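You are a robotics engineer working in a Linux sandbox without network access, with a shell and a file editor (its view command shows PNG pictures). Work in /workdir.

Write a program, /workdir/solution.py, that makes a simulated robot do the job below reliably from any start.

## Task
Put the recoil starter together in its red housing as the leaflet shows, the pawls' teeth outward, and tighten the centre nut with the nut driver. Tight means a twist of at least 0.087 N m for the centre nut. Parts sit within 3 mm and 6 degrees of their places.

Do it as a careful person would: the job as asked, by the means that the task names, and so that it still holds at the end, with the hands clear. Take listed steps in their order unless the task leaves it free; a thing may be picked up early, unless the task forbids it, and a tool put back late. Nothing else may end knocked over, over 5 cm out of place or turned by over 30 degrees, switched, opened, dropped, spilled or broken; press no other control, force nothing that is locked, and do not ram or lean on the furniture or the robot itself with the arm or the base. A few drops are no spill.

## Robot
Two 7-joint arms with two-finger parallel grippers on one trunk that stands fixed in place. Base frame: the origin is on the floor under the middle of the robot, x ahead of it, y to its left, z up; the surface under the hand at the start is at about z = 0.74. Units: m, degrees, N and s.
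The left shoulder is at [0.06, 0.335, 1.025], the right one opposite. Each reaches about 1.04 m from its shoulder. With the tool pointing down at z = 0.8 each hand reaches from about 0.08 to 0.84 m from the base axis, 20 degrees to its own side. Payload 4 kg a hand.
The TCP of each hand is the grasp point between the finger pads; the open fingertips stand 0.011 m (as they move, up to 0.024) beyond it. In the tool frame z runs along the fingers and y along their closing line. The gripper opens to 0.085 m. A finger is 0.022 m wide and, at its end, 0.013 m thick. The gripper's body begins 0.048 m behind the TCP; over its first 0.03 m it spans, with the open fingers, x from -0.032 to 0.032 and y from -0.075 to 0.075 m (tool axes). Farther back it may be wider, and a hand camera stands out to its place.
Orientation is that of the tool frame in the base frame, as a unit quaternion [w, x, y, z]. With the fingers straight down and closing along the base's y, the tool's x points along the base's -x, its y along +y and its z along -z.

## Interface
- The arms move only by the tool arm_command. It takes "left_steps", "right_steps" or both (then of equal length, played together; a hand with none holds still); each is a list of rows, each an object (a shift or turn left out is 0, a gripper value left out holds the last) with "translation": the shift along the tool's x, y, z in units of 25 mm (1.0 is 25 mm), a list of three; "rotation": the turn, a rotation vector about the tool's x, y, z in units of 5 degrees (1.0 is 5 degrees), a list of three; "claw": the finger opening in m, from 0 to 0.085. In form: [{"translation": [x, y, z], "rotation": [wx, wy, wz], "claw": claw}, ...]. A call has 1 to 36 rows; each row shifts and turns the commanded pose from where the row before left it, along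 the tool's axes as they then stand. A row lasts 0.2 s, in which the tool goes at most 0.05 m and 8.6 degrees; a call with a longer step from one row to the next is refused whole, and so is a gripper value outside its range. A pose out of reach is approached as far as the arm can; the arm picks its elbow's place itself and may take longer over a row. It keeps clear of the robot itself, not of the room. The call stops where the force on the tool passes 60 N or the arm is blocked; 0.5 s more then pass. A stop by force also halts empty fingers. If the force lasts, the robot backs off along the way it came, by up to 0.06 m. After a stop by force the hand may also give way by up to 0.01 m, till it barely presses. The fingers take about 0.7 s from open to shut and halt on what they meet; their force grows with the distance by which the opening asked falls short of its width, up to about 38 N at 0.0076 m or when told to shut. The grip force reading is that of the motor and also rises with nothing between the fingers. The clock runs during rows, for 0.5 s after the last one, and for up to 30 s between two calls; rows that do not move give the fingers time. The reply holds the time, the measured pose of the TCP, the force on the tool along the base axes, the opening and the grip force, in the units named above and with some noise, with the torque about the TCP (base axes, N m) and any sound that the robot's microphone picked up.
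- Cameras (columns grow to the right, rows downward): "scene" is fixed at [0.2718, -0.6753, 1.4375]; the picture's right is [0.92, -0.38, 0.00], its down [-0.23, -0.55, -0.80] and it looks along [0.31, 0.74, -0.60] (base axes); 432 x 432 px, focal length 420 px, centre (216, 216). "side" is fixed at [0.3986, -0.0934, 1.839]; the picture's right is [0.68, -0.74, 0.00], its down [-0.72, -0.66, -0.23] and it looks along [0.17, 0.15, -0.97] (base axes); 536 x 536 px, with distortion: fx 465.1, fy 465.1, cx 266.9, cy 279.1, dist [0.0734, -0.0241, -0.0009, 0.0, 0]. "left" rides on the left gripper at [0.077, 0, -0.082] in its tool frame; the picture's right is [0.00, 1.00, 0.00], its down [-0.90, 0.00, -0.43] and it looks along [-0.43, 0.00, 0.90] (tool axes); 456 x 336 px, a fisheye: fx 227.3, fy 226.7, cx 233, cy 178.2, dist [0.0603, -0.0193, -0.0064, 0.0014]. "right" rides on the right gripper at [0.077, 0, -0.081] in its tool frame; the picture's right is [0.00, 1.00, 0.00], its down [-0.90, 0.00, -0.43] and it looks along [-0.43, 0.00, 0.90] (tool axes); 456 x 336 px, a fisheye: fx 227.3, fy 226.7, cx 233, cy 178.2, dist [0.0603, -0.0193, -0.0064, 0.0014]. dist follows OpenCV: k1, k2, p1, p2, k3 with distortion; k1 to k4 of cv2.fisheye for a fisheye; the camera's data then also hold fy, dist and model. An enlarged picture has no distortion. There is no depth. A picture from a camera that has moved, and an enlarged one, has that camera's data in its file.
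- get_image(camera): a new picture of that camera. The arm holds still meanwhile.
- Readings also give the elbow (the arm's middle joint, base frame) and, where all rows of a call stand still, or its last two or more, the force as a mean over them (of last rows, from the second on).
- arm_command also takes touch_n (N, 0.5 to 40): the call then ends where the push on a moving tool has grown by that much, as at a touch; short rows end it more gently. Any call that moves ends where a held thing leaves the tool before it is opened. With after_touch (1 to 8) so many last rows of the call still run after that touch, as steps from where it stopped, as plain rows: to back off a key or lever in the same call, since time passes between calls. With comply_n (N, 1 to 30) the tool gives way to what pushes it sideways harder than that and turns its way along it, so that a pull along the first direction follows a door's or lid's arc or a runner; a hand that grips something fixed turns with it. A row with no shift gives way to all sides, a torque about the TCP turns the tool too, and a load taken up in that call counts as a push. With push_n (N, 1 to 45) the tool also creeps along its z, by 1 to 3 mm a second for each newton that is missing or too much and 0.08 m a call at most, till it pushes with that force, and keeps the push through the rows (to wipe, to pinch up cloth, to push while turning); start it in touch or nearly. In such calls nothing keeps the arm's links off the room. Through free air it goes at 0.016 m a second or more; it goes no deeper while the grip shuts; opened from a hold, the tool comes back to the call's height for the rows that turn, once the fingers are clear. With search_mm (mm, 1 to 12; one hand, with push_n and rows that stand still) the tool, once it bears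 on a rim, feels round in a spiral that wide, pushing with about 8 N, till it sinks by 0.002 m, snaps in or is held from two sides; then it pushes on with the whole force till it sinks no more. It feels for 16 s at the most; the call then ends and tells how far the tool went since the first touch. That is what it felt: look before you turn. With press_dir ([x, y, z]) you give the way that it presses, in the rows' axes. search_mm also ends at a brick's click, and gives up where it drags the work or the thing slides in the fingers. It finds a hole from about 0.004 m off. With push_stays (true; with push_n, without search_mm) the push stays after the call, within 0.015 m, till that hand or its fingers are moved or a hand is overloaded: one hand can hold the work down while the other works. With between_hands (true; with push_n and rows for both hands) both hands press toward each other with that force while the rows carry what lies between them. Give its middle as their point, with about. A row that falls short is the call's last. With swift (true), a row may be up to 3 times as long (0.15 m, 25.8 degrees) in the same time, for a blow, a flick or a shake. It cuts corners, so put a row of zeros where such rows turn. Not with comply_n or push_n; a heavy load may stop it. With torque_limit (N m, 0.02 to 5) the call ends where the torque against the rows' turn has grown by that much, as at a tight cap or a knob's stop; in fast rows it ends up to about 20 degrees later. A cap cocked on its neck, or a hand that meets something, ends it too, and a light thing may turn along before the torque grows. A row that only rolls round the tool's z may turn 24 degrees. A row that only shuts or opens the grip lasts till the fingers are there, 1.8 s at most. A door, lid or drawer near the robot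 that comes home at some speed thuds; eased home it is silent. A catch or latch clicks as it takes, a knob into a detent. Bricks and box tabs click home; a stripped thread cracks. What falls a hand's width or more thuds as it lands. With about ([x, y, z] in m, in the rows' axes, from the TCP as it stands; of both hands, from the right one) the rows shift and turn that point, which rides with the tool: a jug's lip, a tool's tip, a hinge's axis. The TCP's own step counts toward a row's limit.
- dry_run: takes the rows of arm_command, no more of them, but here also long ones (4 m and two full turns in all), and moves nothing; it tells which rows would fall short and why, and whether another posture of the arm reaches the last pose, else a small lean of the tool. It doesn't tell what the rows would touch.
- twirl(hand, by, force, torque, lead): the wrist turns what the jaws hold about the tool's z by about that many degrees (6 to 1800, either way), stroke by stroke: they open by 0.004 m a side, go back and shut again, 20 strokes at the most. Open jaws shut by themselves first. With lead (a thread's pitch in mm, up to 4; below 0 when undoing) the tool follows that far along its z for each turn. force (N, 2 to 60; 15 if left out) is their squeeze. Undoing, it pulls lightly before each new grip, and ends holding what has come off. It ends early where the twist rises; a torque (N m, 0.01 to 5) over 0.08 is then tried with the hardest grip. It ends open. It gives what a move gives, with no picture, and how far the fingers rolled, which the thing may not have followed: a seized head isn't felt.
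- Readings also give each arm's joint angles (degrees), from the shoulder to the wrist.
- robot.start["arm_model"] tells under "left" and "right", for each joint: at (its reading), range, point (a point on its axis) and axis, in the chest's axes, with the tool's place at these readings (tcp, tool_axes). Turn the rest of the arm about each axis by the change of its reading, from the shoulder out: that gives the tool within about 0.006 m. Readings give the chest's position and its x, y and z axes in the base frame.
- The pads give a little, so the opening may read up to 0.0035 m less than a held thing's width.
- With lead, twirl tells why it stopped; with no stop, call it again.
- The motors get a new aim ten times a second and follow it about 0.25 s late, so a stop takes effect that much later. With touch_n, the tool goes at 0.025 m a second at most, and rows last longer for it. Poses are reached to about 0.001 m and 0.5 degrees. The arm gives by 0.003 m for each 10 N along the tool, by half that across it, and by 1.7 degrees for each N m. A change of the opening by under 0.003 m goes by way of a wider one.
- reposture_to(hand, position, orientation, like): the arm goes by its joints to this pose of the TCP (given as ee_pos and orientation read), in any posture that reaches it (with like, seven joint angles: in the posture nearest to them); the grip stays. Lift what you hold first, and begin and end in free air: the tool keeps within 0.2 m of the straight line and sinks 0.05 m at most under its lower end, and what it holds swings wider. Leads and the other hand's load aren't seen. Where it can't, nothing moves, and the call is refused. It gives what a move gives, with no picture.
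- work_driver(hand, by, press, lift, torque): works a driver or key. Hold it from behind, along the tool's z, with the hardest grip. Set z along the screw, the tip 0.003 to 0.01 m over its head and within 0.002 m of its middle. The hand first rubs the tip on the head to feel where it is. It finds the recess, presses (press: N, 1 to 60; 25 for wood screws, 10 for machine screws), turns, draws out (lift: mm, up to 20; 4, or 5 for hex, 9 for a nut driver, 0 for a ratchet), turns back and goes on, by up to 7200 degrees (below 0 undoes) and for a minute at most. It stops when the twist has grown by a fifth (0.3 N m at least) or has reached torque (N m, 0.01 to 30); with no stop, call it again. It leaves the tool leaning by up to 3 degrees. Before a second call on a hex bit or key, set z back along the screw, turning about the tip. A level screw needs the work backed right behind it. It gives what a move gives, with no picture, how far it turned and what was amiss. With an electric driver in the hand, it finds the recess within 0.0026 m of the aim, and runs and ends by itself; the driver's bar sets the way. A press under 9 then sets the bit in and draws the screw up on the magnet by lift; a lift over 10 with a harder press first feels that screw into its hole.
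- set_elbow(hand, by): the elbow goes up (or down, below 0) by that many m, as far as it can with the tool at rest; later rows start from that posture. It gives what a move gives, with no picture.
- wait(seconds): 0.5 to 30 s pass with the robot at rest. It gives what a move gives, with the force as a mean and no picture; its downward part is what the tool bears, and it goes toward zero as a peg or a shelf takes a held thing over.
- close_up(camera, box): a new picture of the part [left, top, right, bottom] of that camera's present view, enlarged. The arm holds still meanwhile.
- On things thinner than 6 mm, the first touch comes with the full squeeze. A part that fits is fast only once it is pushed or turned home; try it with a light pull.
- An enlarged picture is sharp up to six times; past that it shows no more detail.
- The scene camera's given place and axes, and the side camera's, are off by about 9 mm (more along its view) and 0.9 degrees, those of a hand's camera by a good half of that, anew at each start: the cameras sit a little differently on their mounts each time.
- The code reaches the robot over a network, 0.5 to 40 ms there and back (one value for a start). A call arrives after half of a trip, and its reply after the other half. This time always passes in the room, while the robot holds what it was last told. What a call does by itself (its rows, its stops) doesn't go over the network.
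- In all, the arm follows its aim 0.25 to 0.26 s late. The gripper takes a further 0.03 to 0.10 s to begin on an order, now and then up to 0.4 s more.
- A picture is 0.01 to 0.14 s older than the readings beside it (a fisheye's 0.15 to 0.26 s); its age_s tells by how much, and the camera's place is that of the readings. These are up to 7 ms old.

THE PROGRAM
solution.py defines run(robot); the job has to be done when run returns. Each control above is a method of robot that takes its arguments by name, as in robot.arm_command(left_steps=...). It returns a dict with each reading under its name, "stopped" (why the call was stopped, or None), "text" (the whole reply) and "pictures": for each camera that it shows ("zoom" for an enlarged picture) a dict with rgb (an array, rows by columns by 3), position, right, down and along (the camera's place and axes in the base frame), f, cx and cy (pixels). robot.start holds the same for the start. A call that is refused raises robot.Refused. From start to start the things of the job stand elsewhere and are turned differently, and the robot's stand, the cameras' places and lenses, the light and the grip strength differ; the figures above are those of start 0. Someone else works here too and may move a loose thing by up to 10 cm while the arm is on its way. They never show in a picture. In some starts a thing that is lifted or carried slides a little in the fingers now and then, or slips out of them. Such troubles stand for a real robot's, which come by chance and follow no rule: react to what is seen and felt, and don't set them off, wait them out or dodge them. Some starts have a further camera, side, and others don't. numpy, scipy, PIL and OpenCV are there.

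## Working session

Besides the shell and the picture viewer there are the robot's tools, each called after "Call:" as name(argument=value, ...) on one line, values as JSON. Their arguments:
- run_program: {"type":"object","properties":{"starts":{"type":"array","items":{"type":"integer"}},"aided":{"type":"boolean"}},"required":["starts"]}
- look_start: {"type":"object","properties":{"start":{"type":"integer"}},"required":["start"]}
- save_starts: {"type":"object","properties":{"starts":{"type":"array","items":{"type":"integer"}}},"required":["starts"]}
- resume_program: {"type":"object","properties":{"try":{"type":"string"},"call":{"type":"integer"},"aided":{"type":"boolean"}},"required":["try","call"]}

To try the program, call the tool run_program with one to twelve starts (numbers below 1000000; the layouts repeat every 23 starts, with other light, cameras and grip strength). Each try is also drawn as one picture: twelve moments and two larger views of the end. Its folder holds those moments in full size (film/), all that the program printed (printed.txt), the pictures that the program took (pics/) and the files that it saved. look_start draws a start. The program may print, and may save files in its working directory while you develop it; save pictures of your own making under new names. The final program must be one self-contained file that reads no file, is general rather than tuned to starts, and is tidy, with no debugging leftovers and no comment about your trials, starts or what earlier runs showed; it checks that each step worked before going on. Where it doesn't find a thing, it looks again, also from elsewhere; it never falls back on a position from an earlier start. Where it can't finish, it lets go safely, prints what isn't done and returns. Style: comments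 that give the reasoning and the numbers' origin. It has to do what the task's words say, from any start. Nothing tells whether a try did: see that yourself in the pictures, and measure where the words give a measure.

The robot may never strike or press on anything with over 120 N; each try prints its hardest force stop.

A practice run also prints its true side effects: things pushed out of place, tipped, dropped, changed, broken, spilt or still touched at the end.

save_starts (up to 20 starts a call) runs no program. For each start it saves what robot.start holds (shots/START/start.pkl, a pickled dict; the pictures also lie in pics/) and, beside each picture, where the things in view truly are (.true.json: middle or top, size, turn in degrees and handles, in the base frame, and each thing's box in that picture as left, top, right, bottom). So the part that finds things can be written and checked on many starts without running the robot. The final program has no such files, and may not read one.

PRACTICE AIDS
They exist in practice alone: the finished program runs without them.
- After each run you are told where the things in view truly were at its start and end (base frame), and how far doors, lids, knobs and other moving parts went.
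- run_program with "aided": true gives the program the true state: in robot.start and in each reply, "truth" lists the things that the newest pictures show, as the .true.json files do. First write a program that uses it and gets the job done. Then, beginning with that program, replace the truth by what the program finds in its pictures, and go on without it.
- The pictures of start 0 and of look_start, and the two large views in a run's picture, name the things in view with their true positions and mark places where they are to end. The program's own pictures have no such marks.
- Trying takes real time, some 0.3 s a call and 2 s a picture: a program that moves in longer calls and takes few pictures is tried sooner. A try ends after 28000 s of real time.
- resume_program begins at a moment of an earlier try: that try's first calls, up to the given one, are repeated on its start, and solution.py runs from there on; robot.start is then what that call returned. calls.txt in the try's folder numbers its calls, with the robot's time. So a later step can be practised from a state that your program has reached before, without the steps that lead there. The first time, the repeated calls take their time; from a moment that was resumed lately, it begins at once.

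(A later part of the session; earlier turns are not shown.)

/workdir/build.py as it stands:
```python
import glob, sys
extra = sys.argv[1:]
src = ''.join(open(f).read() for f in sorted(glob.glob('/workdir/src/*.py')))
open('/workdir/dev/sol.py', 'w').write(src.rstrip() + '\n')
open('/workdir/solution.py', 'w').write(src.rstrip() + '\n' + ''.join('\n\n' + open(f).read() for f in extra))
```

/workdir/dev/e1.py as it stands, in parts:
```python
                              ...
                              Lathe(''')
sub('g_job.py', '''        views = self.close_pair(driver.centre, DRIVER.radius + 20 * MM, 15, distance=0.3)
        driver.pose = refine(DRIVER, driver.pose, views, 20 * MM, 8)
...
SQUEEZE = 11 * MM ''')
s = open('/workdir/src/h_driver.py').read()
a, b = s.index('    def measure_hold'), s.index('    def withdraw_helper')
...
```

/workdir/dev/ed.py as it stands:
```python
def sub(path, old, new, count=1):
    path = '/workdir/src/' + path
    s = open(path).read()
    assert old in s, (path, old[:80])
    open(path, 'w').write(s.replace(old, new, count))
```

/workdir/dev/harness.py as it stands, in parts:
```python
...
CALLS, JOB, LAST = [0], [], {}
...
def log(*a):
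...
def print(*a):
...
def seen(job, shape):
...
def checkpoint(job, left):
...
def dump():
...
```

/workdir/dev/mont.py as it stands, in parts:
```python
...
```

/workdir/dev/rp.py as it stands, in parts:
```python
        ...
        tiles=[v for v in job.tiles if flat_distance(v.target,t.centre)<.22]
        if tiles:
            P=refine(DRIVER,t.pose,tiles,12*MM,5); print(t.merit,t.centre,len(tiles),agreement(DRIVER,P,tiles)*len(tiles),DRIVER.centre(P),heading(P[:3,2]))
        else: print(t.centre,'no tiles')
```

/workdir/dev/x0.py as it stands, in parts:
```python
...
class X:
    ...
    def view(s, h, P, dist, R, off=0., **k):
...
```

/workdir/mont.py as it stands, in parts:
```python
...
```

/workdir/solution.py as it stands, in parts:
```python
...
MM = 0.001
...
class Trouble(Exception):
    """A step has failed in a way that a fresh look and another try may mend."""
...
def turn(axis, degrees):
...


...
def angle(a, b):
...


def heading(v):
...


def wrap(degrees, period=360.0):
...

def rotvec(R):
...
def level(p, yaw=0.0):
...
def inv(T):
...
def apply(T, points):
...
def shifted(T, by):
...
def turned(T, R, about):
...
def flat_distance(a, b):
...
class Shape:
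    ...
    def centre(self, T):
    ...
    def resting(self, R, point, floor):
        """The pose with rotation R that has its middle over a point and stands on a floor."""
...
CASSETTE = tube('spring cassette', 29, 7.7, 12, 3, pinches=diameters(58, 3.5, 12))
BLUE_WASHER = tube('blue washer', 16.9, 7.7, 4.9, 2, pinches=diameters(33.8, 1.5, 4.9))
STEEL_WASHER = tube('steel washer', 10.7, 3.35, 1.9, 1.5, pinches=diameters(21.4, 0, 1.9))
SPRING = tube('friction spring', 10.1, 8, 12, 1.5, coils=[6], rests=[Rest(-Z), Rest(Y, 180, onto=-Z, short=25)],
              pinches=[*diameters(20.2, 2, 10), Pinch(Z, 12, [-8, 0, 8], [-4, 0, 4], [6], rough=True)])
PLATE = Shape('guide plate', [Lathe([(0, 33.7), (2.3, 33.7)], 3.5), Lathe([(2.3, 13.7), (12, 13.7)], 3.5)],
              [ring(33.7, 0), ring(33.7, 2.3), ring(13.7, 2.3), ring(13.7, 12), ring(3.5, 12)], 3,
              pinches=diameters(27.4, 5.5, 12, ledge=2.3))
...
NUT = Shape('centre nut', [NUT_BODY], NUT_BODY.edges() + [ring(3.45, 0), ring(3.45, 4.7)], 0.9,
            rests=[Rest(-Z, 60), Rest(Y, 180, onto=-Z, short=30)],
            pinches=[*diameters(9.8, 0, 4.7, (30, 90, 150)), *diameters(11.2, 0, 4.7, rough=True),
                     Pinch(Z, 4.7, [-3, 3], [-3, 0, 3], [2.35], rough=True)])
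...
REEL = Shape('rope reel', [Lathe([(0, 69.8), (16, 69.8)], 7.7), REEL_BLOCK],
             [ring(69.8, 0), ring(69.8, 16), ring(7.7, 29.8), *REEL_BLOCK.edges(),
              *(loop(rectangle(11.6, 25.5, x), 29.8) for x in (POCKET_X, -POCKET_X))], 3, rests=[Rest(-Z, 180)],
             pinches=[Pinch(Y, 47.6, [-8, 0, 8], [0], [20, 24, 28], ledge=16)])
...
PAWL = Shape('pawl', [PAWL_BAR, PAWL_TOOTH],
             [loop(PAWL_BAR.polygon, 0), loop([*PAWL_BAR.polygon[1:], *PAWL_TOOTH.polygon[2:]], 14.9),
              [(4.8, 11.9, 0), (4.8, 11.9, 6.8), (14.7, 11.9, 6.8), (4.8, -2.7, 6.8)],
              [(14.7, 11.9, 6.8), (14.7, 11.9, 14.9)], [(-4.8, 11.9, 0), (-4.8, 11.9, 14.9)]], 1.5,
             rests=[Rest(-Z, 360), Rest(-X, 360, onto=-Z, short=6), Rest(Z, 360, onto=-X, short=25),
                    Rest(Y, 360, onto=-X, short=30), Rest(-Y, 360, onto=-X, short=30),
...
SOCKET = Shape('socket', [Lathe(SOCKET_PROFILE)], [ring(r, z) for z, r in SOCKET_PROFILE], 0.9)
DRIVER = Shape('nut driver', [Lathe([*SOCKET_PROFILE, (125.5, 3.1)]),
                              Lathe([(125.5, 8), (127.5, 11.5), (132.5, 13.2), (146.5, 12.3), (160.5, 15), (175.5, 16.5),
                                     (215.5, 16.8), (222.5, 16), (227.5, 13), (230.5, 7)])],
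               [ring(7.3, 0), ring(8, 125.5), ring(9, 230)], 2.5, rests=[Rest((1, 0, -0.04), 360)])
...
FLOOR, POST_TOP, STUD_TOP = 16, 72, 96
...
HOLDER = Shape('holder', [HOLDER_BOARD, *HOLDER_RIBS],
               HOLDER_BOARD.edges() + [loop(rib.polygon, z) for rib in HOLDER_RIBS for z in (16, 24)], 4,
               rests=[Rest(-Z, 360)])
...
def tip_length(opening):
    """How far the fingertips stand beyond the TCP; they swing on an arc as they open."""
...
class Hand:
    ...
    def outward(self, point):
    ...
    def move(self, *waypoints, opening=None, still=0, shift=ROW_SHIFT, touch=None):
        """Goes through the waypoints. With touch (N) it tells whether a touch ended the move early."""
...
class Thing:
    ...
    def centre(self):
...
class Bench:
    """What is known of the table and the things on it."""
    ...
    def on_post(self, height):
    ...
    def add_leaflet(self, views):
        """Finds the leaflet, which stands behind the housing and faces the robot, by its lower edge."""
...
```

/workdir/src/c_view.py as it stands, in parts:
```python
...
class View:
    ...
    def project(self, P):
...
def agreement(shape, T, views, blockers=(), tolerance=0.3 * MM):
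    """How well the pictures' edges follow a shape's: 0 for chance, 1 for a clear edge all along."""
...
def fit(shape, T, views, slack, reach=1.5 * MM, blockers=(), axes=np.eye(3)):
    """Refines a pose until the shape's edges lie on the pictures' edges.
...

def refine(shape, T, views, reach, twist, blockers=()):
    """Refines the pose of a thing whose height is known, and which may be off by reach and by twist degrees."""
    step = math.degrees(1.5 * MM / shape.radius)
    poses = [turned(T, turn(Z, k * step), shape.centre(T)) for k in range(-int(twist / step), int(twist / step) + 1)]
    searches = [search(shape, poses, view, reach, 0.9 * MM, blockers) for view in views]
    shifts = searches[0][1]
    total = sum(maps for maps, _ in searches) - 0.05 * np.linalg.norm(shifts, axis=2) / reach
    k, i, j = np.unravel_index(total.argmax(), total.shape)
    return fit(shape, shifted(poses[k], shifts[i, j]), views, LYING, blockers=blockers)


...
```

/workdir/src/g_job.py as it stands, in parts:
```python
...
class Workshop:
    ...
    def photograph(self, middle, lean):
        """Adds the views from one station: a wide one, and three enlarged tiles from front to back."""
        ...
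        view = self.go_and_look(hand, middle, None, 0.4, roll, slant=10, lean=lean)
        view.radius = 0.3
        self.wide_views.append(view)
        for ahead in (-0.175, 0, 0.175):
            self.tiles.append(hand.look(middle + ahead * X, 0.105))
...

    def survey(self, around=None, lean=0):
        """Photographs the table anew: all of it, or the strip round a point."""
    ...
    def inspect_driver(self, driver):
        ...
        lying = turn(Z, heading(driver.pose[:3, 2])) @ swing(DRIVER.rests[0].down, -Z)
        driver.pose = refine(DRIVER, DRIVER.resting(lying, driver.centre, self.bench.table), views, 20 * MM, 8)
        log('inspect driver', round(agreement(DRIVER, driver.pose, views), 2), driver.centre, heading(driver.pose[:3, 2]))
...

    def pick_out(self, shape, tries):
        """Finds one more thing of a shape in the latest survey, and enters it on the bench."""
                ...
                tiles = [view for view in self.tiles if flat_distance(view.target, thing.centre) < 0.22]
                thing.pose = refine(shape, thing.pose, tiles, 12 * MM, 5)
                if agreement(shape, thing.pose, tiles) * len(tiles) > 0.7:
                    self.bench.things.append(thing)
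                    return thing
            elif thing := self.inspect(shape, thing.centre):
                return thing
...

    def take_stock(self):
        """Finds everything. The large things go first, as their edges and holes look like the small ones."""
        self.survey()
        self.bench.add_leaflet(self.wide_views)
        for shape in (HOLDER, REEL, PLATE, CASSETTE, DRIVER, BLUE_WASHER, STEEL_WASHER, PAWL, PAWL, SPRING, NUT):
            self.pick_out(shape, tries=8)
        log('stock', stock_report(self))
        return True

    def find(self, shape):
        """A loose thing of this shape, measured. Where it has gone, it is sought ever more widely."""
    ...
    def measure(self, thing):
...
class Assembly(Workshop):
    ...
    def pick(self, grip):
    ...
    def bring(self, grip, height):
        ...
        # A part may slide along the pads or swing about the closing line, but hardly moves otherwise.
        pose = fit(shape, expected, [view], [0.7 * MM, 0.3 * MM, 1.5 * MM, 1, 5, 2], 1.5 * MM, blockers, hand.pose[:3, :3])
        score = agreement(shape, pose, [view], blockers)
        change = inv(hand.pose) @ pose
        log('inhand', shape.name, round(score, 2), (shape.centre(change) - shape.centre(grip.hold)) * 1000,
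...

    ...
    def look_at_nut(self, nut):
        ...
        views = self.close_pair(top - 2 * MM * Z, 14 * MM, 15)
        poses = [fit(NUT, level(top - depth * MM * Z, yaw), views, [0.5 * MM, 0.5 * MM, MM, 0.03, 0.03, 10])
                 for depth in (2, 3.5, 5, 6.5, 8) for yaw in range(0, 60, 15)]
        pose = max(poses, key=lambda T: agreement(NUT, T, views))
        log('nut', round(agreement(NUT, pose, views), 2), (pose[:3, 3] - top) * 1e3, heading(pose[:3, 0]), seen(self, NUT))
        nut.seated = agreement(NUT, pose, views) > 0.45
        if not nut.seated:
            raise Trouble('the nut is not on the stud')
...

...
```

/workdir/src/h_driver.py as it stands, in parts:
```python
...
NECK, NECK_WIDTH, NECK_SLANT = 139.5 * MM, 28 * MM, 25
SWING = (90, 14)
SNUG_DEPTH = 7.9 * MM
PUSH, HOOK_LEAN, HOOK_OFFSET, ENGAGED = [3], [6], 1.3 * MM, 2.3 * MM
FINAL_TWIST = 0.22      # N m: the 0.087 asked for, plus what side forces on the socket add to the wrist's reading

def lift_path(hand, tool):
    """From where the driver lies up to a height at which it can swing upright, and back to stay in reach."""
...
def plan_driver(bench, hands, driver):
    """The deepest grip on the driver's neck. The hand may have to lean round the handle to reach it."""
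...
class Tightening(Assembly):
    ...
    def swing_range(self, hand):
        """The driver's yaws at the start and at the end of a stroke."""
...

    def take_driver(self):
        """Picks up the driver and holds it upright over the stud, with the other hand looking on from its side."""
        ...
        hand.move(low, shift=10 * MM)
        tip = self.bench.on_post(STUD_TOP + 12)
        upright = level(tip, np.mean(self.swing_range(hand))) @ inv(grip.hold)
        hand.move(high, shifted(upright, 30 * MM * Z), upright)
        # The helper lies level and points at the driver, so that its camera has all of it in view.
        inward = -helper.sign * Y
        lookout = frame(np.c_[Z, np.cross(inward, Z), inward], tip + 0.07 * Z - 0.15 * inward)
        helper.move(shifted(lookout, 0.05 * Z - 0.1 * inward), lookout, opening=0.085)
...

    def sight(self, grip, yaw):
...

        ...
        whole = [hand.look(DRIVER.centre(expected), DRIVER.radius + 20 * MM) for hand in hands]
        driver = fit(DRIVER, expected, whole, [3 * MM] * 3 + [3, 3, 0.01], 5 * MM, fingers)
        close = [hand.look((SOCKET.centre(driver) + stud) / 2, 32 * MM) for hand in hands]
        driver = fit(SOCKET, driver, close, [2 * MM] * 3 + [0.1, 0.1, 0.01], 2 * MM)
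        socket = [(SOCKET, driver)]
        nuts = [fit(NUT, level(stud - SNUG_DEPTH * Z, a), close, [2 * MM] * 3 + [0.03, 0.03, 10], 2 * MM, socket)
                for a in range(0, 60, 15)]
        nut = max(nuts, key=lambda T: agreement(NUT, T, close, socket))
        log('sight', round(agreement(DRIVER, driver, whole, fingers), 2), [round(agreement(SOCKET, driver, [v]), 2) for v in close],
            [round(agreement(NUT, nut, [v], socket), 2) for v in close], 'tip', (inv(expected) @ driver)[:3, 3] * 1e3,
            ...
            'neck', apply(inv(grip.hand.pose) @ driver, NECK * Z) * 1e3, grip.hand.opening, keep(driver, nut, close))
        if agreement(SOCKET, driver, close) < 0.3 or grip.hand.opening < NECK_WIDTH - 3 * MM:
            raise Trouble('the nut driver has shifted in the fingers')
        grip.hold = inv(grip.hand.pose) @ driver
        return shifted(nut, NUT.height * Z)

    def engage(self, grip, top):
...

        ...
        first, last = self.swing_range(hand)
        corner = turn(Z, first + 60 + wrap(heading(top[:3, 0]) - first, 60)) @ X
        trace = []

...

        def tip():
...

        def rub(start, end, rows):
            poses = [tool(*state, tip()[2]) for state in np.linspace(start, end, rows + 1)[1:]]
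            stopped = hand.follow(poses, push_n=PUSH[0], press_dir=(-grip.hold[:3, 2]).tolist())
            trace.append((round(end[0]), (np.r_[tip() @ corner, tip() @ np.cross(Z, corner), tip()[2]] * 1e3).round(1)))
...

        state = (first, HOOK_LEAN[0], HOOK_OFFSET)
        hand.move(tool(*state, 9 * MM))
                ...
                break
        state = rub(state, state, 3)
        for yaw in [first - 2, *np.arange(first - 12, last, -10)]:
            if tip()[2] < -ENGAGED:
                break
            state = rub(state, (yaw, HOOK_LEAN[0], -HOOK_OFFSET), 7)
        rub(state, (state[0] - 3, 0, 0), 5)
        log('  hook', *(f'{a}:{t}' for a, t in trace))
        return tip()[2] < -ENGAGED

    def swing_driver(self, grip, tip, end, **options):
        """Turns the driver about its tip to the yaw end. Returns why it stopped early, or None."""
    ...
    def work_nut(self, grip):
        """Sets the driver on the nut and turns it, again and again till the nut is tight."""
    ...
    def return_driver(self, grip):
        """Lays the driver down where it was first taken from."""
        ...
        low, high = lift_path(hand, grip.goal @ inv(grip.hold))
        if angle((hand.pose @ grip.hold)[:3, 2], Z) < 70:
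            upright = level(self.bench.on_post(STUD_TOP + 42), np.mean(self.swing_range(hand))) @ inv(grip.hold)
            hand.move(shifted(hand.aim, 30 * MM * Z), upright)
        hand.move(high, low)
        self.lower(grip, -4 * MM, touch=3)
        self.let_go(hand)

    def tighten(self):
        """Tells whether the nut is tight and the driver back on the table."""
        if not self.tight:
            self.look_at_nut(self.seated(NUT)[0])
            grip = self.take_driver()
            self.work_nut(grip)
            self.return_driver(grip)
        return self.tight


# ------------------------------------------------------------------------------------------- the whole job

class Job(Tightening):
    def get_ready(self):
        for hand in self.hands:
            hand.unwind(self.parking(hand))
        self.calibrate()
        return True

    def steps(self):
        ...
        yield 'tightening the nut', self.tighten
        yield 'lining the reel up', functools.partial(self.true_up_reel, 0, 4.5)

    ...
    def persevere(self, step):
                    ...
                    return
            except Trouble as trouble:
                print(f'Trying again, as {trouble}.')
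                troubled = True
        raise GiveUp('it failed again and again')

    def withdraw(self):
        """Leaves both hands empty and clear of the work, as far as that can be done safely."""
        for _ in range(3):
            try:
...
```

```bash
cd /workdir && cat dev/sv.py dev/data.py; ls runs/00[78]*/data.pkl
```

```text
from data import *
import time; cv2.setNumThreads(1)
ORDER=[('holder',HOLDER),('reel',REEL),('plate',PLATE),('cassette',CASSETTE),('driver',DRIVER),('blue',BLUE_WASHER),('steel',STEEL_WASHER),('pawl',PAWL),('friction',SPRING),('centre nut',NUT)]
for s in [int(a) for a in sys.argv[1:]] or STARTS:
  D=load_all(s); B=D['bench']; t0=time.time()
  B.add_leaflet(D['wide']); out='S%d'%s
  for name,shape in ORDER:
    ts=[t for t in D['truth'] if name in t['name']]; t0=time.time()
    F=B.sightings(shape,D['wide'] if shape.radius>.025 else D['survey'])
    def d(f): return min([flat_distance(f.centre,t['centre']) for t in ts],default=9)
    good=[f for f in F if d(f)<.012][:len(ts)]; bad=[f for f in F if d(f)>=.02]
    out+=' | %s %s/%s'%(name[:4],','.join('%.0f'%(f.merit*100) for f in good),'%.0f'%(bad[0].merit*100) if bad else '-')
    if not good or (bad and bad[0].merit>good[-1].merit-.05): out+=' !!(%.2f %.2f)'%tuple(bad[0].centre[:2])
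    for f in good:
      f.pose=fit(shape,f.pose,D['survey'],[4*MM,4*MM,MM,.3,.3,5],reach=4*MM)
      if name=='holder': out+=' y%.0f'%wrap(heading(f.pose[:3,0])-ts[0]['yaw'])
    B.things+=good
  print(out)
import pickle, glob, sys
from sol import *
from mont import montage
np.set_printoptions(suppress=True,linewidth=150,precision=2)
def unpack(d):
    v=View(d,d['pose']); v.reported=d['reported']; v.d=d; return v
def load(s):
    f=sorted(glob.glob(f'/workdir/runs/*_start{s}/data.pkl'))[-1]
    D=pickle.load(open(f,'rb'))
    for k in ('cal','survey','close'): D[k]=[unpack(d) for d in D[k]]
    return D
def draw(v,shape,T,blockers=(),im=None,col=(0,255,0)):
    im=v.rgb[...,::-1].copy() if im is None else im
    P,uv,n=v.edges(shape,T,blockers)
    for p in uv: cv2.circle(im,tuple(np.round(p*16).astype(int)),10,col,-1,cv2.LINE_AA,4)
    return im
def bgr(v): return v.rgb[...,::-1].copy()
def text(im,s,y=14):
    cv2.putText(im,s,(3,y),cv2.FONT_HERSHEY_SIMPLEX,0.5,(0,255,255),1); return im
STARTS=(0,1,2,3,4,5,6,8,9,10,11)
def pairs(name):
    for s in STARTS:
        D=load(s)
        for t in D['truth']:
            if name in t['name']:
                V=[v for v in D['close'] if np.allclose(v.d['centre'],t['centre'])]
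                if len(V)==2: yield s,t,V,D
def load_all(s):
    import json
    D=load(s); d=sorted(glob.glob(f'/workdir/runs/*_start{s}/data.pkl'))[-1][:-9]
    fs=sorted(glob.glob(d+'/pics/*left.json')+glob.glob(d+'/pics/*right.json'))[-6:]
    D['wide']=[]
    for f,v in zip(fs,D['survey'][1::3]):
        j=json.load(open(f)); j['rgb']=cv2.imread(f[:-4]+'png')[...,::-1].copy()
        w=View(j,frame(camera_axes(j),v.d['tool'][:3,3])@D['mounts'][v.d['side']][0]); w.target=v.d['tile'].copy(); w.target[2]=.74; w.radius=.3; D['wide'].append(w)
    for v in D['survey']: v.target=v.d['tile'].copy(); v.target[2]=.74; v.radius=.115
    D['bench']=Bench(level([*D['H'][:2],D['H'][2]-SLOT_HEIGHT],D['yaw']))
    return D
runs/007_start4/data.pkl
runs/007_start8/data.pkl
runs/008_start0/data.pkl
runs/008_start1/data.pkl
runs/008_start10/data.pkl
runs/008_start11/data.pkl
runs/008_start2/data.pkl
runs/008_start3/data.pkl
runs/008_start5/data.pkl
runs/008_start6/data.pkl
runs/008_start9/data.pkl
```

```bash
cd /workdir
cd dev && cat > e4.py <<'EOF'
from ed import sub
sub('g_job.py', '''        view.radius = 0.3
        self.wide_views''', '''        fingertip = apply(hand.pose, (11 * MM, 0.0425, tip_length(0.085)))
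        view.rgb, view.radius = view.rgb[:int(view.project(fingertip)[1]) - 4], 0.3       # the fingers are cut off
        self.wide_views''')
sub('g_job.py', '''                thing.pose = refine(shape, thing.pose, tiles, 12 * MM, 5)
                if agreement(shape, thing.pose, tiles) * len(tiles) > 0.7:
                    self.bench.things.append(thing)
                    return thing
''', '''                if tiles:
                    thing.pose = refine(shape, thing.pose, tiles, 12 * MM, 5)
                    if agreement(shape, thing.pose, tiles) * len(tiles) > 0.7:
                        self.bench.things.append(thing)
                        return thing
''')
sub('g_job.py', '''        self.survey()
        self.bench.add_leaflet(self.wide_views)
        for shape in (HOLDER, REEL, PLATE, CASSETTE, DRIVER, BLUE_WASHER, STEEL_WASHER, PAWL, PAWL, SPRING, NUT):
            self.pick_out(shape, tries=8)
''', '''        self.bench = Bench(self.bench.housing.pose)
        self.survey()
        keep_survey(self)
        self.bench.add_leaflet(self.wide_views)
        shapes = (HOLDER, REEL, PLATE, CASSETTE, DRIVER, BLUE_WASHER, STEEL_WASHER, PAWL, PAWL, SPRING, NUT)
        missing = [shape for shape in shapes if not self.pick_out(shape, tries=8)]
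        if missing:     # it may lie in the housing, so it is sought from another angle before anything goes in
            self.survey(lean=15)
            for shape in missing:
                self.pick_out(shape, tries=12)
''')
sub('g_job.py', '''        pose = fit(shape, expected, [view], [0.7 * MM, 0.3 * MM, 1.5 * MM, 1, 5, 2], 1.5 * MM, blockers, hand.pose[:3, :3])
        score = agreement(shape, pose, [view], blockers)
''', '''        axes, slack = hand.pose[:3, :3], [0.7 * MM, 0.3 * MM, 1.5 * MM, 1, 5, 2]
        starts = [shifted(turned(expected, turn(axes[:, 1], a), shape.centre(expected)), -slide * MM * Z)
                  for slide in (0, 2.5, -2.5, 5, 7.5) for a in (0, 12, -12)]
        score, pose = best_fit(shape, starts, [view], 0.65, slack, 1.5 * MM, blockers, axes)
''')
sub('c_view.py', '''def refine(''', '''def best_fit(shape, starts, views, enough, slack, reach=1.5 * MM, blockers=(), axes=np.eye(3)):
    """Fits from one start after another, the likeliest first, till one agrees enough. Returns (agreement, pose)."""
    best = (-1.0, None)
    for start in starts:
        pose = fit(shape, start, views, slack, reach, blockers, axes)
        score = agreement(shape, pose, views, blockers)
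        if score > best[0] + 0.01:
            best = score, pose
        if score > enough:
            break
    return best


def refine(''')
sub('g_job.py', '''        poses = [fit(NUT, level(top - depth * MM * Z, yaw), views, [0.5 * MM, 0.5 * MM, MM, 0.03, 0.03, 10])
                 for depth in (2, 3.5, 5, 6.5, 8) for yaw in range(0, 60, 15)]
        pose = max(poses, key=lambda T: agreement(NUT, T, views))
        log('nut', round(agreement(NUT, pose, views), 2), (pose[:3, 3] - top) * 1e3, heading(pose[:3, 0]), seen(self, NUT))
        nut.seated = agreement(NUT, pose, views) > 0.45
''', '''        starts = [level(top - depth * MM * Z, yaw) for depth in (8, 6.5, 5, 3.5, 2) for yaw in range(0, 60, 15)]
        score, pose = best_fit(NUT, starts, views, 1, [0.5 * MM, 0.5 * MM, MM, 0.03, 0.03, 10])
        log('nut', round(score, 2), (pose[:3, 3] - top) * 1e3, heading(pose[:3, 0]), seen(self, NUT))
        nut.seated = score > 0.45
''')
sub('h_driver.py', '''        driver = fit(DRIVER, expected, whole, [3 * MM] * 3 + [3, 3, 0.01], 5 * MM, fingers)
        close''', '''        swings = sorted(itertools.product(range(-25, 26, 5), range(-15, 16, 5)), key=np.linalg.norm)
        starts = [expected @ turned(np.eye(4), turn(X, a) @ turn(Y, b), NECK * Z) for a, b in swings]
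        score, driver = best_fit(DRIVER, starts, whole, 0.55, [3 * MM] * 3 + [3, 3, 0.01], 5 * MM, fingers)
        log('whole', round(score, 2), rotvec((inv(expected) @ driver)[:3, :3]))
        if score > 0.4:
            grip.hold = inv(grip.hand.pose) @ driver
        if score < 0.4 or abs(grip.hold[1, 2]) > 0.12 or angle(driver[:3, 2], Z) > 6:
            raise Trouble('the nut driver has swung in the fingers')
        close''')
sub('h_driver.py', '''        nuts = [fit(NUT, level(stud - SNUG_DEPTH * Z, a), close, [2 * MM] * 3 + [0.03, 0.03, 10], 2 * MM, socket)
                for a in range(0, 60, 15)]
        nut = max(nuts, key=lambda T: agreement(NUT, T, close, socket))
''', '''        starts = [level(stud - SNUG_DEPTH * Z, a) for a in range(0, 60, 15)]
        score, nut = best_fit(NUT, starts, close, 1, [2 * MM] * 3 + [0.03, 0.03, 10], 2 * MM, socket)
''')
sub('h_driver.py', '''        if agreement(SOCKET, driver, close) < 0.3 or grip.hand.opening < NECK_WIDTH - 3 * MM:
            raise Trouble('the nut driver has shifted in the fingers')
''', '''        if min(score, agreement(SOCKET, driver, close)) < 0.25:
            raise Trouble('the cameras do not show the socket and the nut')
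''')
sub('h_driver.py', '''        corner = turn(Z, first + 60 + wrap(heading(top[:3, 0]) - first, 60)) @ X
''', '''        # The socket's corners lie within 20 degrees of the driver's x axis, so it starts that far short of the nut's.
        first -= max(0, (first - heading(top[:3, 0]) + 8) % 60 - 28)
        corner = turn(Z, first + 50 + wrap(heading(top[:3, 0]) - first + 10, 60)) @ X
''')
sub('h_driver.py', '''        state = rub(state, state, 3)
        for yaw in [first - 2, *np.arange(first - 12, last, -10)]:
            if tip()[2] < -ENGAGED:
                break
            state = rub(state, (yaw, HOOK_LEAN[0], -HOOK_OFFSET), 7)
''', '''        state = rub(state, state, 3)
        on_top = tip()[2]
        for yaw in [first - 2, *np.arange(first - 10, last, -8)]:
            if tip()[2] < -ENGAGED:
                break
            if tip()[2] > min(on_top + 0.9 * MM, 1.5 * MM):     # it is on the stud, or has ridden over the corner
                log('  lost', *(f'{a}:{t}' for a, t in trace))
                return False
            state = rub(state, (yaw, HOOK_LEAN, -0.85 * HOOK_OFFSET), 6)
''')
sub('h_driver.py', 'HOOK_LEAN[0]', 'HOOK_LEAN')
sub('h_driver.py', 'push_n=PUSH[0]', 'push_n=2.5')
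sub('h_driver.py', '''SNUG_DEPTH = 7.9 * MM
PUSH, HOOK_LEAN, HOOK_OFFSET, ENGAGED = [3], [6], 1.3 * MM, 2.3 * MM
''', '''SNUG_DEPTH = 7.5 * MM       # from the stud's top down to the finger-tight nut's underside
HOOK_LEAN, HOOK_OFFSET = 6, 1.3 * MM        # the stud leaves the socket 2.2 mm to each side
ENGAGED = 2.3 * MM          # half the nut's height; a socket that leans on the nut is at most 1.4 mm below its top
''')
s = open('/workdir/src/h_driver.py').read()
a, b = s.index('    def take_driver'), s.index('        tip = self.bench.on_post(STUD_TOP + 12)')
s = s[:a] + '''    def lift_driver(self):
        grip = plan_driver(self.bench, self.hands, self.measure(self.find(DRIVER)))
        if grip is None:
            raise Trouble('the fingers cannot get at the nut driver')
        self.pick(grip)
        if self.driver_home is None:
            self.driver_home = grip.hand.pose @ grip.hold
        grip.goal = self.driver_home
        grip.hand.move(lift_path(grip.hand, grip.hand.aim)[0], shift=10 * MM)
        return grip

    def stand_driver(self, grip):
        """Swings the lifted driver upright over the stud, and has the other hand look on from its side."""
        hand, helper = grip.hand, self.helper(grip)
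        high = lift_path(hand, grip.tool)[1]
''' + s[b:]
a, b = s.index('    def tighten'), s.index('# ------------------------------------------------------------------------------------------- the whole job')
s = s[:a] + '''    def tighten(self):
        if not self.tight:
            grip = self.lift_driver()
            self.stand_driver(grip)
            self.work_nut(grip)
            self.return_driver(grip)
        return self.tight

    def tidy_driver(self):
        """Tells whether the driver lies where it lay, to half of what is allowed. If not, it is carried there."""
        driver, home = self.measure(self.find(DRIVER)), self.driver_home
        log('driver off', flat_distance(driver.centre, DRIVER.centre(home)), angle(driver.pose[:3, 2], home[:3, 2]))
        if flat_distance(driver.centre, DRIVER.centre(home)) < 0.025 and angle(driver.pose[:3, 2], home[:3, 2]) < 15:
            return True
        self.return_driver(self.lift_driver())
        return False


''' + s[b:]
open('/workdir/src/h_driver.py', 'w').write(s)
sub('h_driver.py', '''        if angle((hand.pose @ grip.hold)[:3, 2], Z) < 70:
            upright = level(self.bench.on_post(STUD_TOP + 42), np.mean(self.swing_range(hand))) @ inv(grip.hold)
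            hand.move(shifted(hand.aim, 30 * MM * Z), upright)
        hand.move(high, low)
''', '''        if angle((hand.pose @ grip.hold)[:3, 2], Z) < 70:
            hand.move(shifted(hand.aim, 30 * MM * Z), self.upright(grip, 42))
        else:
            hand.move(shifted(hand.aim, max(0.0, high[2, 3] - 0.1 - hand.aim[2, 3]) * Z - 0.04 * hand.outward(hand.aim[:3, 3])))
        hand.move(high, low)
''')
sub('h_driver.py', '''        tip = self.bench.on_post(STUD_TOP + 12)
        upright = level(tip, np.mean(self.swing_range(hand))) @ inv(grip.hold)
        hand.move(high, shifted(upright, 30 * MM * Z), upright)
''', '''        hand.move(high, self.upright(grip, 42), self.upright(grip, 16))
''')
sub('h_driver.py', "tip + 0.07 * Z - 0.15 * inward)", "self.bench.on_post(STUD_TOP + 82) - 0.15 * inward)")
sub('h_driver.py', '''    def lift_driver(self):''', '''    def upright(self, grip, height):
        """The tool's pose that holds the driver upright, so many millimetres over the stud."""
        return level(self.bench.on_post(STUD_TOP + height), np.mean(self.swing_range(grip.hand))) @ inv(grip.hold)

    def lift_driver(self):''')
sub('h_driver.py', '''        yield 'lining the reel up',''', '''        yield 'putting the driver back', self.tidy_driver
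        yield 'lining the reel up',''')
sub('h_driver.py', '''            except Trouble as trouble:
                print(f'Trying again, as {trouble}.')
                troubled = True
''', '''            except Trouble as trouble:
                print(f'Trying again, as {trouble}.')
                troubled = True
            except (ValueError, LookupError, cv2.error) as error:
                log(traceback.format_exc())
                print(f'Trying again, as a picture or a plan could not be worked out ({error}).')
                troubled = True
''')
sub('g_job.py', 'DRIVER.resting(lying, driver.centre, self.bench.table), views, 20 * MM, 8)', 'DRIVER.resting(lying, driver.centre, self.bench.table), views, 20 * MM, 16)')
EOF
python3 e4.py && cat >> harness.py <<'EOF'
def plain(v): return {k: x for k, x in v.__dict__.items() if k != 'fields'}
_look = Hand.look
TRUTHS = {}
def _look2(self, *a):
    v = _look(self, *a); v.side, v.tool, v.opening = self.side, self.pose, self.opening
    for t in LAST.get('truth', []):
        if not any(flat_distance(t['centre'], u['centre']) < .01 for u in TRUTHS.setdefault(t['name'], [])): TRUTHS[t['name']].append(t)
    return v
Hand.look = _look2
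def keep_survey(job):
    pickle.dump(dict(housing=job.bench.housing.pose, wide=[plain(v) for v in job.wide_views], tiles=[plain(v) for v in job.tiles],
                     truth=[t for ts in TRUTHS.values() for t in ts]), open('survey.pkl', 'wb'))
EOF
cat > r13.py <<'EOF'
def run(robot):
    job = Job(robot)
    job.persevere(job.get_ready); checkpoint(job, 15)
    job.survey(); keep_survey(job)
EOF
cd .. && grep -n "keep_survey" src/*.py; python3 build.py dev/harness.py dev/r13.py && python3 -c "import ast;ast.parse(open('solution.py').read())"
```

```text
src/g_job.py:169:        keep_survey(self)
```

Call:
run_program(starts=[23,24,25,26,27,28,29,30,31,32,33,34], aided=true)

```text
start 23: the program ran to its end; ended at 70 s after 52 calls; force stops 0; side effects: none; picture: runs/040_start23/film.png
truly, at the start (base frame, m): spring cassette middle [0.786, 0.215, 0.746], turned -82.0 degrees; blue thrust washer middle [0.606, -0.195, 0.766], turned -96.0 degrees; rope reel middle [0.55, 0.326, 0.755], turned 129.0 degrees; orange pawl middle [0.548, -0.09, 0.747], turned -138.0 degrees; orange pawl middle [0.467, -0.045, 0.759], turned 25.0 degrees; friction spring middle [0.722, -0.149, 0.746], turned -138.0 degrees; guide plate middle [0.745, -0.275, 0.746], turned -115.0 degrees; steel washer middle [0.599, -0.255, 0.765], turned -96.0 degrees; starter parts holder middle [0.55, -0.25, 0.752], turned -96.0 degrees; nut driver middle [0.726, 0.018, 0.755], turned -102.0 degrees
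truly, at the end (base frame, m): spring cassette middle [0.786, 0.215, 0.746], turned -82.0 degrees; blue thrust washer middle [0.606, -0.195, 0.766], turned -96.0 degrees; rope reel middle [0.55, 0.326, 0.755], turned 129.0 degrees; orange pawl middle [0.548, -0.09, 0.747], turned -138.0 degrees; orange pawl middle [0.467, -0.045, 0.759], turned 25.0 degrees; friction spring middle [0.722, -0.149, 0.746], turned -138.0 degrees; guide plate middle [0.745, -0.275, 0.746], turned -115.0 degrees; steel washer middle [0.599, -0.255, 0.765], turned -96.0 degrees; centre nut middle [0.77, -0.126, 0.742], turned -126.0 degrees; starter parts holder middle [0.55, -0.25, 0.752], turned -96.0 degrees

start 24: the program ran to its end; ended at 75 s after 52 calls; force stops 0; side effects: none; picture: runs/040_start24/film.png
truly, at the start (base frame, m): spring cassette middle [0.736, 0.31, 0.746], turned 110.0 degrees; blue thrust washer middle [0.552, -0.082, 0.766], turned -89.0 degrees; rope reel middle [0.571, 0.352, 0.755], turned 123.0 degrees; orange pawl middle [0.712, -0.044, 0.747], turned -137.0 degrees; orange pawl middle [0.538, 0.155, 0.763], turned -128.0 degrees; friction spring middle [0.466, 0.049, 0.758], turned -16.0 degrees; guide plate middle [0.736, -0.209, 0.746], turned -115.0 degrees; steel washer middle [0.553, -0.142, 0.765], turned -89.0 degrees; centre nut middle [0.413, 0.052, 0.742], turned 137.0 degrees; starter parts holder middle [0.503, -0.142, 0.752], turned -89.0 degrees
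truly, at the end (base frame, m): spring cassette middle [0.736, 0.31, 0.746], turned 110.0 degrees; blue thrust washer middle [0.552, -0.082, 0.766], turned -89.0 degrees; rope reel middle [0.571, 0.352, 0.755], turned 123.0 degrees; orange pawl middle [0.712, -0.044, 0.747], turned -137.0 degrees; orange pawl middle [0.538, 0.155, 0.763], turned -128.0 degrees; friction spring middle [0.466, 0.049, 0.758], turned -16.0 degrees; guide plate middle [0.736, -0.209, 0.746], turned -115.0 degrees; steel washer middle [0.553, -0.142, 0.765], turned -89.0 degrees; centre nut middle [0.413, 0.052, 0.742], turned 137.0 degrees; starter parts holder middle [0.503, -0.142, 0.752], turned -89.0 degrees

start 25: the program ran to its end; ended at 72 s after 52 calls; force stops 0; side effects: none; picture: runs/040_start25/film.png
truly, at the start (base frame, m): spring cassette middle [0.749, 0.238, 0.746], turned 89.0 degrees; blue thrust washer middle [0.629, -0.198, 0.766], turned -96.0 degrees; rope reel middle [0.603, 0.272, 0.755], turned 72.0 degrees; orange pawl middle [0.59, 0.092, 0.763], turned -125.0 degrees; orange pawl middle [0.434, -0.092, 0.747], turned -168.0 degrees; friction spring middle [0.439, -0.353, 0.746], turned -167.0 degrees; guide plate middle [0.743, -0.228, 0.746], turned 169.0 degrees; steel washer middle [0.623, -0.258, 0.765], turned -96.0 degrees; starter parts holder middle [0.573, -0.253, 0.752], turned -96.0 degrees
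truly, at the end (base frame, m): spring cassette middle [0.749, 0.238, 0.746], turned 89.0 degrees; blue thrust washer middle [0.629, -0.198, 0.766], turned -96.0 degrees; rope reel middle [0.603, 0.272, 0.755], turned 72.0 degrees; orange pawl middle [0.59, 0.092, 0.763], turned -125.0 degrees; orange pawl middle [0.434, -0.092, 0.747], turned -168.0 degrees; friction spring middle [0.439, -0.353, 0.746], turned -167.0 degrees; guide plate middle [0.743, -0.228, 0.746], turned 169.0 degrees; steel washer middle [0.623, -0.258, 0.765], turned -96.0 degrees; centre nut middle [0.597, -0.081, 0.742], turned 160.0 degrees; starter parts holder middle [0.573, -0.253, 0.752], turned -96.0 degrees

start 26: the program ran to its end; ended at 71 s after 52 calls; force stops 0; side effects: none; picture: runs/040_start26/film.png
truly, at the start (base frame, m): spring cassette middle [0.829, 0.249, 0.746], turned 29.0 degrees; blue thrust washer middle [0.63, -0.24, 0.766], turned -110.0 degrees; rope reel middle [0.543, 0.356, 0.755], turned -128.0 degrees; orange pawl middle [0.653, 0.075, 0.759], turned -80.0 degrees; orange pawl middle [0.425, -0.066, 0.747], turned 161.0 degrees; friction spring middle [0.535, -0.063, 0.762], turned -161.0 degrees; guide plate middle [0.746, -0.29, 0.746], turned -112.0 degrees; steel washer middle [0.609, -0.296, 0.765], turned -110.0 degrees; starter parts holder middle [0.562, -0.279, 0.752], turned -110.0 degrees
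truly, at the end (base frame, m): spring cassette middle [0.829, 0.249, 0.746], turned 29.0 degrees; blue thrust washer middle [0.63, -0.24, 0.766], turned -110.0 degrees; rope reel middle [0.543, 0.356, 0.755], turned -128.0 degrees; orange pawl middle [0.653, 0.075, 0.759], turned -80.0 degrees; orange pawl middle [0.425, -0.066, 0.747], turned 161.0 degrees; friction spring middle [0.535, -0.063, 0.762], turned -161.0 degrees; guide plate middle [0.746, -0.29, 0.746], turned -112.0 degrees; steel washer middle [0.609, -0.296, 0.765], turned -110.0 degrees; centre nut middle [0.666, -0.101, 0.742], turned -138.0 degrees; starter parts holder middle [0.562, -0.279, 0.752], turned -110.0 degrees

start 27: the program ran to its end; ended at 74 s after 52 calls; force stops 0; side effects: none; picture: runs/040_start27/film.png
truly, at the start (base frame, m): spring cassette middle [0.745, 0.377, 0.746], turned -116.0 degrees; blue thrust washer middle [0.622, -0.075, 0.766], turned -86.0 degrees; rope reel middle [0.505, 0.409, 0.755], turned -175.0 degrees; orange pawl middle [0.786, -0.053, 0.744], turned 112.0 degrees; orange pawl middle [0.526, 0.186, 0.763], turned 49.0 degrees; friction spring middle [0.701, -0.113, 0.747], turned -68.0 degrees; guide plate middle [0.736, -0.091, 0.746], turned -168.0 degrees; steel washer middle [0.626, -0.135, 0.765], turned -86.0 degrees; centre nut middle [0.424, -0.194, 0.742], turned 167.0 degrees; starter parts holder middle [0.576, -0.138, 0.752], turned -86.0 degrees
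truly, at the end (base frame, m): spring cassette middle [0.745, 0.377, 0.746], turned -116.0 degrees; blue thrust washer middle [0.622, -0.075, 0.766], turned -86.0 degrees; rope reel middle [0.505, 0.409, 0.755], turned -175.0 degrees; orange pawl middle [0.786, -0.053, 0.744], turned 112.0 degrees; orange pawl middle [0.526, 0.186, 0.763], turned 49.0 degrees; friction spring middle [0.701, -0.113, 0.747], turned -68.0 degrees; guide plate middle [0.736, -0.091, 0.746], turned -168.0 degrees; steel washer middle [0.626, -0.135, 0.765], turned -86.0 degrees; centre nut middle [0.424, -0.194, 0.742], turned 167.0 degrees; starter parts holder middle [0.576, -0.138, 0.752], turned -86.0 degrees

start 28: the program ran to its end; ended at 69 s after 52 calls; force stops 0; side effects: none; picture: runs/040_start28/film.png
truly, at the start (base frame, m): spring cassette middle [0.744, 0.36, 0.746], turned 60.0 degrees; blue thrust washer middle [0.55, -0.136, 0.766], turned -90.0 degrees; rope reel middle [0.517, 0.383, 0.755], turned 49.0 degrees; orange pawl middle [0.44, 0.088, 0.747], turned 27.0 degrees; orange pawl middle [0.609, 0.134, 0.763], turned -79.0 degrees; friction spring middle [0.469, 0.022, 0.758], turned -108.0 degrees; guide plate middle [0.664, -0.172, 0.746], turned 80.0 degrees; steel washer middle [0.55, -0.196, 0.765], turned -90.0 degrees; centre nut middle [0.403, -0.27, 0.742], turned -105.0 degrees; starter parts holder middle [0.5, -0.196, 0.752], turned -90.0 degrees; nut driver middle [0.698, 0.08, 0.755], turned -91.0 degrees
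truly, at the end (base frame, m): spring cassette middle [0.744, 0.36, 0.746], turned 60.0 degrees; blue thrust washer middle [0.55, -0.136, 0.766], turned -90.0 degrees; rope reel middle [0.517, 0.383, 0.755], turned 49.0 degrees; orange pawl middle [0.44, 0.088, 0.747], turned 27.0 degrees; orange pawl middle [0.609, 0.134, 0.763], turned -79.0 degrees; friction spring middle [0.469, 0.022, 0.758], turned -108.0 degrees; guide plate middle [0.664, -0.172, 0.746], turned 80.0 degrees; steel washer middle [0.55, -0.196, 0.765], turned -90.0 degrees; centre nut middle [0.403, -0.27, 0.742], turned -105.0 degrees; starter parts holder middle [0.5, -0.196, 0.752], turned -90.0 degrees

start 29: the program ran to its end; ended at 71 s after 52 calls; force stops 0; side effects: none; picture: runs/040_start29/film.png
truly, at the start (base frame, m): spring cassette middle [0.689, 0.257, 0.746], turned 57.0 degrees; blue thrust washer middle [0.519, -0.213, 0.766], turned -83.0 degrees; rope reel middle [0.512, 0.299, 0.755], turned -29.0 degrees; orange pawl middle [0.559, 0.113, 0.759], turned 29.0 degrees; orange pawl middle [0.505, -0.109, 0.759], turned 129.0 degrees; friction spring middle [0.552, -0.133, 0.75], turned -4.0 degrees; guide plate middle [0.636, -0.362, 0.746], turned -13.0 degrees; steel washer middle [0.526, -0.273, 0.765], turned -83.0 degrees; centre nut middle [0.573, -0.415, 0.742], turned 1.0 degrees; starter parts holder middle [0.477, -0.279, 0.752], turned -83.0 degrees; nut driver middle [0.705, 0.023, 0.755], turned -89.0 degrees; leaflet middle [0.859, 0.049, 0.873], turned -93.0 degrees
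truly, at the end (base frame, m): spring cassette middle [0.689, 0.257, 0.746], turned 57.0 degrees; blue thrust washer middle [0.519, -0.213, 0.766], turned -83.0 degrees; rope reel middle [0.512, 0.299, 0.755], turned -29.0 degrees; orange pawl middle [0.559, 0.113, 0.759], turned 29.0 degrees; orange pawl middle [0.505, -0.109, 0.759], turned 129.0 degrees; friction spring middle [0.552, -0.133, 0.75], turned -4.0 degrees; guide plate middle [0.636, -0.362, 0.746], turned -13.0 degrees; steel washer middle [0.526, -0.273, 0.765], turned -83.0 degrees; centre nut middle [0.573, -0.415, 0.742], turned 1.0 degrees; starter parts holder middle [0.477, -0.279, 0.752], turned -83.0 degrees

start 30: the program ran to its end; ended at 83 s after 52 calls; force stops 0; side effects: none; picture: runs/040_start30/film.png
truly, at the start (base frame, m): spring cassette middle [0.701, 0.479, 0.746], turned -6.0 degrees; blue thrust washer middle [0.579, -0.039, 0.766], turned -92.0 degrees; rope reel middle [0.544, 0.432, 0.755], turned 143.0 degrees; orange pawl middle [0.739, -0.219, 0.747], turned -64.0 degrees; orange pawl middle [0.456, 0.23, 0.759], turned -171.0 degrees; friction spring middle [0.615, 0.144, 0.762], turned -58.0 degrees; guide plate middle [0.714, -0.181, 0.746], turned -14.0 degrees; steel washer middle [0.577, -0.099, 0.765], turned -92.0 degrees; nut driver middle [0.747, 0.22, 0.755], turned -80.0 degrees
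truly, at the end (base frame, m): spring cassette middle [0.701, 0.479, 0.746], turned -6.0 degrees; blue thrust washer middle [0.579, -0.039, 0.766], turned -92.0 degrees; rope reel middle [0.544, 0.432, 0.755], turned 143.0 degrees; orange pawl middle [0.739, -0.219, 0.747], turned -64.0 degrees; orange pawl middle [0.456, 0.23, 0.759], turned -171.0 degrees; friction spring middle [0.615, 0.144, 0.762], turned -58.0 degrees; guide plate middle [0.714, -0.181, 0.746], turned -14.0 degrees; steel washer middle [0.577, -0.099, 0.765], turned -92.0 degrees; centre nut middle [0.722, 0.002, 0.742], turned -177.0 degrees; starter parts holder middle [0.527, -0.097, 0.752], turned -92.0 degrees

start 31: the program ran to its end; ended at 71 s after 52 calls; force stops 0; side effects: none; picture: runs/040_start31/film.png
truly, at the start (base frame, m): spring cassette middle [0.702, 0.324, 0.746], turned -88.0 degrees; blue thrust washer middle [0.607, -0.106, 0.766], turned -92.0 degrees; rope reel middle [0.537, 0.363, 0.755], turned -79.0 degrees; orange pawl middle [0.58, -0.036, 0.75], turned 88.0 degrees; orange pawl middle [0.626, -0.298, 0.747], turned 12.0 degrees; friction spring middle [0.448, -0.293, 0.746], turned -4.0 degrees; guide plate middle [0.752, -0.135, 0.746], turned 100.0 degrees; steel washer middle [0.605, -0.166, 0.765], turned -92.0 degrees; starter parts holder middle [0.555, -0.164, 0.752], turned -92.0 degrees
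truly, at the end (base frame, m): spring cassette middle [0.702, 0.324, 0.746], turned -88.0 degrees; blue thrust washer middle [0.607, -0.106, 0.766], turned -92.0 degrees; rope reel middle [0.537, 0.363, 0.755], turned -79.0 degrees; orange pawl middle [0.58, -0.036, 0.75], turned 88.0 degrees; orange pawl middle [0.626, -0.298, 0.747], turned 12.0 degrees; friction spring middle [0.448, -0.293, 0.746], turned -4.0 degrees; guide plate middle [0.752, -0.135, 0.746], turned 100.0 degrees; steel washer middle [0.605, -0.166, 0.765], turned -92.0 degrees; centre nut middle [0.59, -0.204, 0.758], turned 34.0 degrees; starter parts holder middle [0.555, -0.164, 0.752], turned -92.0 degrees

start 32: the program ran to its end; ended at 71 s after 52 calls; force stops 0; side effects: none; picture: runs/040_start32/film.png
truly, at the start (base frame, m): spring cassette middle [0.674, 0.241, 0.746], turned 74.0 degrees; blue thrust washer middle [0.535, -0.106, 0.766], turned -87.0 degrees; rope reel middle [0.486, 0.478, 0.755], turned 170.0 degrees; orange pawl middle [0.454, 0.206, 0.759], turned 149.0 degrees; orange pawl middle [0.378, -0.257, 0.752], turned 125.0 degrees; friction spring middle [0.576, 0.022, 0.758], turned -146.0 degrees; guide plate middle [0.644, -0.121, 0.746], turned 91.0 degrees; steel washer middle [0.539, -0.166, 0.765], turned -87.0 degrees; starter parts holder middle [0.489, -0.169, 0.752], turned -87.0 degrees
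truly, at the end (base frame, m): spring cassette middle [0.674, 0.241, 0.746], turned 74.0 degrees; blue thrust washer middle [0.535, -0.106, 0.766], turned -87.0 degrees; rope reel middle [0.486, 0.478, 0.755], turned 170.0 degrees; orange pawl middle [0.454, 0.206, 0.759], turned 149.0 degrees; orange pawl middle [0.378, -0.257, 0.752], turned 125.0 degrees; friction spring middle [0.576, 0.022, 0.758], turned -146.0 degrees; guide plate middle [0.644, -0.121, 0.746], turned 91.0 degrees; steel washer middle [0.539, -0.166, 0.765], turned -87.0 degrees; centre nut middle [0.371, -0.015, 0.742], turned 100.0 degrees; starter parts holder middle [0.489, -0.169, 0.752], turned -87.0 degrees

start 33: the program ran to its end; ended at 68 s after 52 calls; force stops 0; side effects: none; picture: runs/040_start33/film.png
truly, at the start (base frame, m): spring cassette middle [0.75, 0.336, 0.746], turned 11.0 degrees; blue thrust washer middle [0.58, -0.16, 0.766], turned -99.0 degrees; rope reel middle [0.532, 0.332, 0.755], turned 56.0 degrees; orange pawl middle [0.596, 0.132, 0.763], turned 136.0 degrees; orange pawl middle [0.686, -0.173, 0.747], turned -14.0 degrees; friction spring middle [0.77, -0.088, 0.746], turned 164.0 degrees; guide plate middle [0.765, -0.22, 0.746], turned 172.0 degrees; steel washer middle [0.571, -0.219, 0.765], turned -99.0 degrees; centre nut middle [0.514, -0.103, 0.745], turned -6.0 degrees; starter parts holder middle [0.522, -0.211, 0.752], turned -99.0 degrees
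truly, at the end (base frame, m): spring cassette middle [0.75, 0.336, 0.746], turned 11.0 degrees; blue thrust washer middle [0.58, -0.16, 0.766], turned -99.0 degrees; rope reel middle [0.532, 0.332, 0.755], turned 56.0 degrees; orange pawl middle [0.596, 0.132, 0.763], turned 136.0 degrees; orange pawl middle [0.686, -0.173, 0.747], turned -14.0 degrees; friction spring middle [0.77, -0.088, 0.746], turned 164.0 degrees; guide plate middle [0.765, -0.22, 0.746], turned 172.0 degrees; steel washer middle [0.571, -0.219, 0.765], turned -99.0 degrees; centre nut middle [0.514, -0.103, 0.745], turned -6.0 degrees; starter parts holder middle [0.522, -0.211, 0.752], turned -99.0 degrees

start 34: the program ran to its end; ended at 68 s after 52 calls; force stops 0; side effects: none; picture: runs/040_start34/film.png
truly, at the start (base frame, m): spring cassette middle [0.672, 0.289, 0.746], turned 29.0 degrees; blue thrust washer middle [0.561, -0.108, 0.766], turned -72.0 degrees; rope reel middle [0.655, 0.447, 0.755], turned 114.0 degrees; orange pawl middle [0.404, -0.176, 0.747], turned -7.0 degrees; orange pawl middle [0.734, -0.143, 0.747], turned 153.0 degrees; friction spring middle [0.642, -0.267, 0.746], turned 53.0 degrees; guide plate middle [0.718, -0.085, 0.746], turned -38.0 degrees; steel washer middle [0.58, -0.164, 0.765], turned -72.0 degrees; centre nut middle [0.43, -0.007, 0.742], turned 162.0 degrees; starter parts holder middle [0.533, -0.18, 0.752], turned -72.0 degrees; nut driver middle [0.723, 0.104, 0.755], turned -83.0 degrees
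truly, at the end (base frame, m): spring cassette middle [0.672, 0.289, 0.746], turned 29.0 degrees; blue thrust washer middle [0.561, -0.108, 0.766], turned -72.0 degrees; rope reel middle [0.655, 0.447, 0.755], turned 114.0 degrees; orange pawl middle [0.404, -0.176, 0.747], turned -7.0 degrees; orange pawl middle [0.734, -0.143, 0.747], turned 153.0 degrees; friction spring middle [0.642, -0.267, 0.746], turned 53.0 degrees; guide plate middle [0.718, -0.085, 0.746], turned -38.0 degrees; steel washer middle [0.58, -0.164, 0.765], turned -72.0 degrees; centre nut middle [0.43, -0.007, 0.742], turned 162.0 degrees; starter parts holder middle [0.533, -0.18, 0.752], turned -72.0 degrees
```

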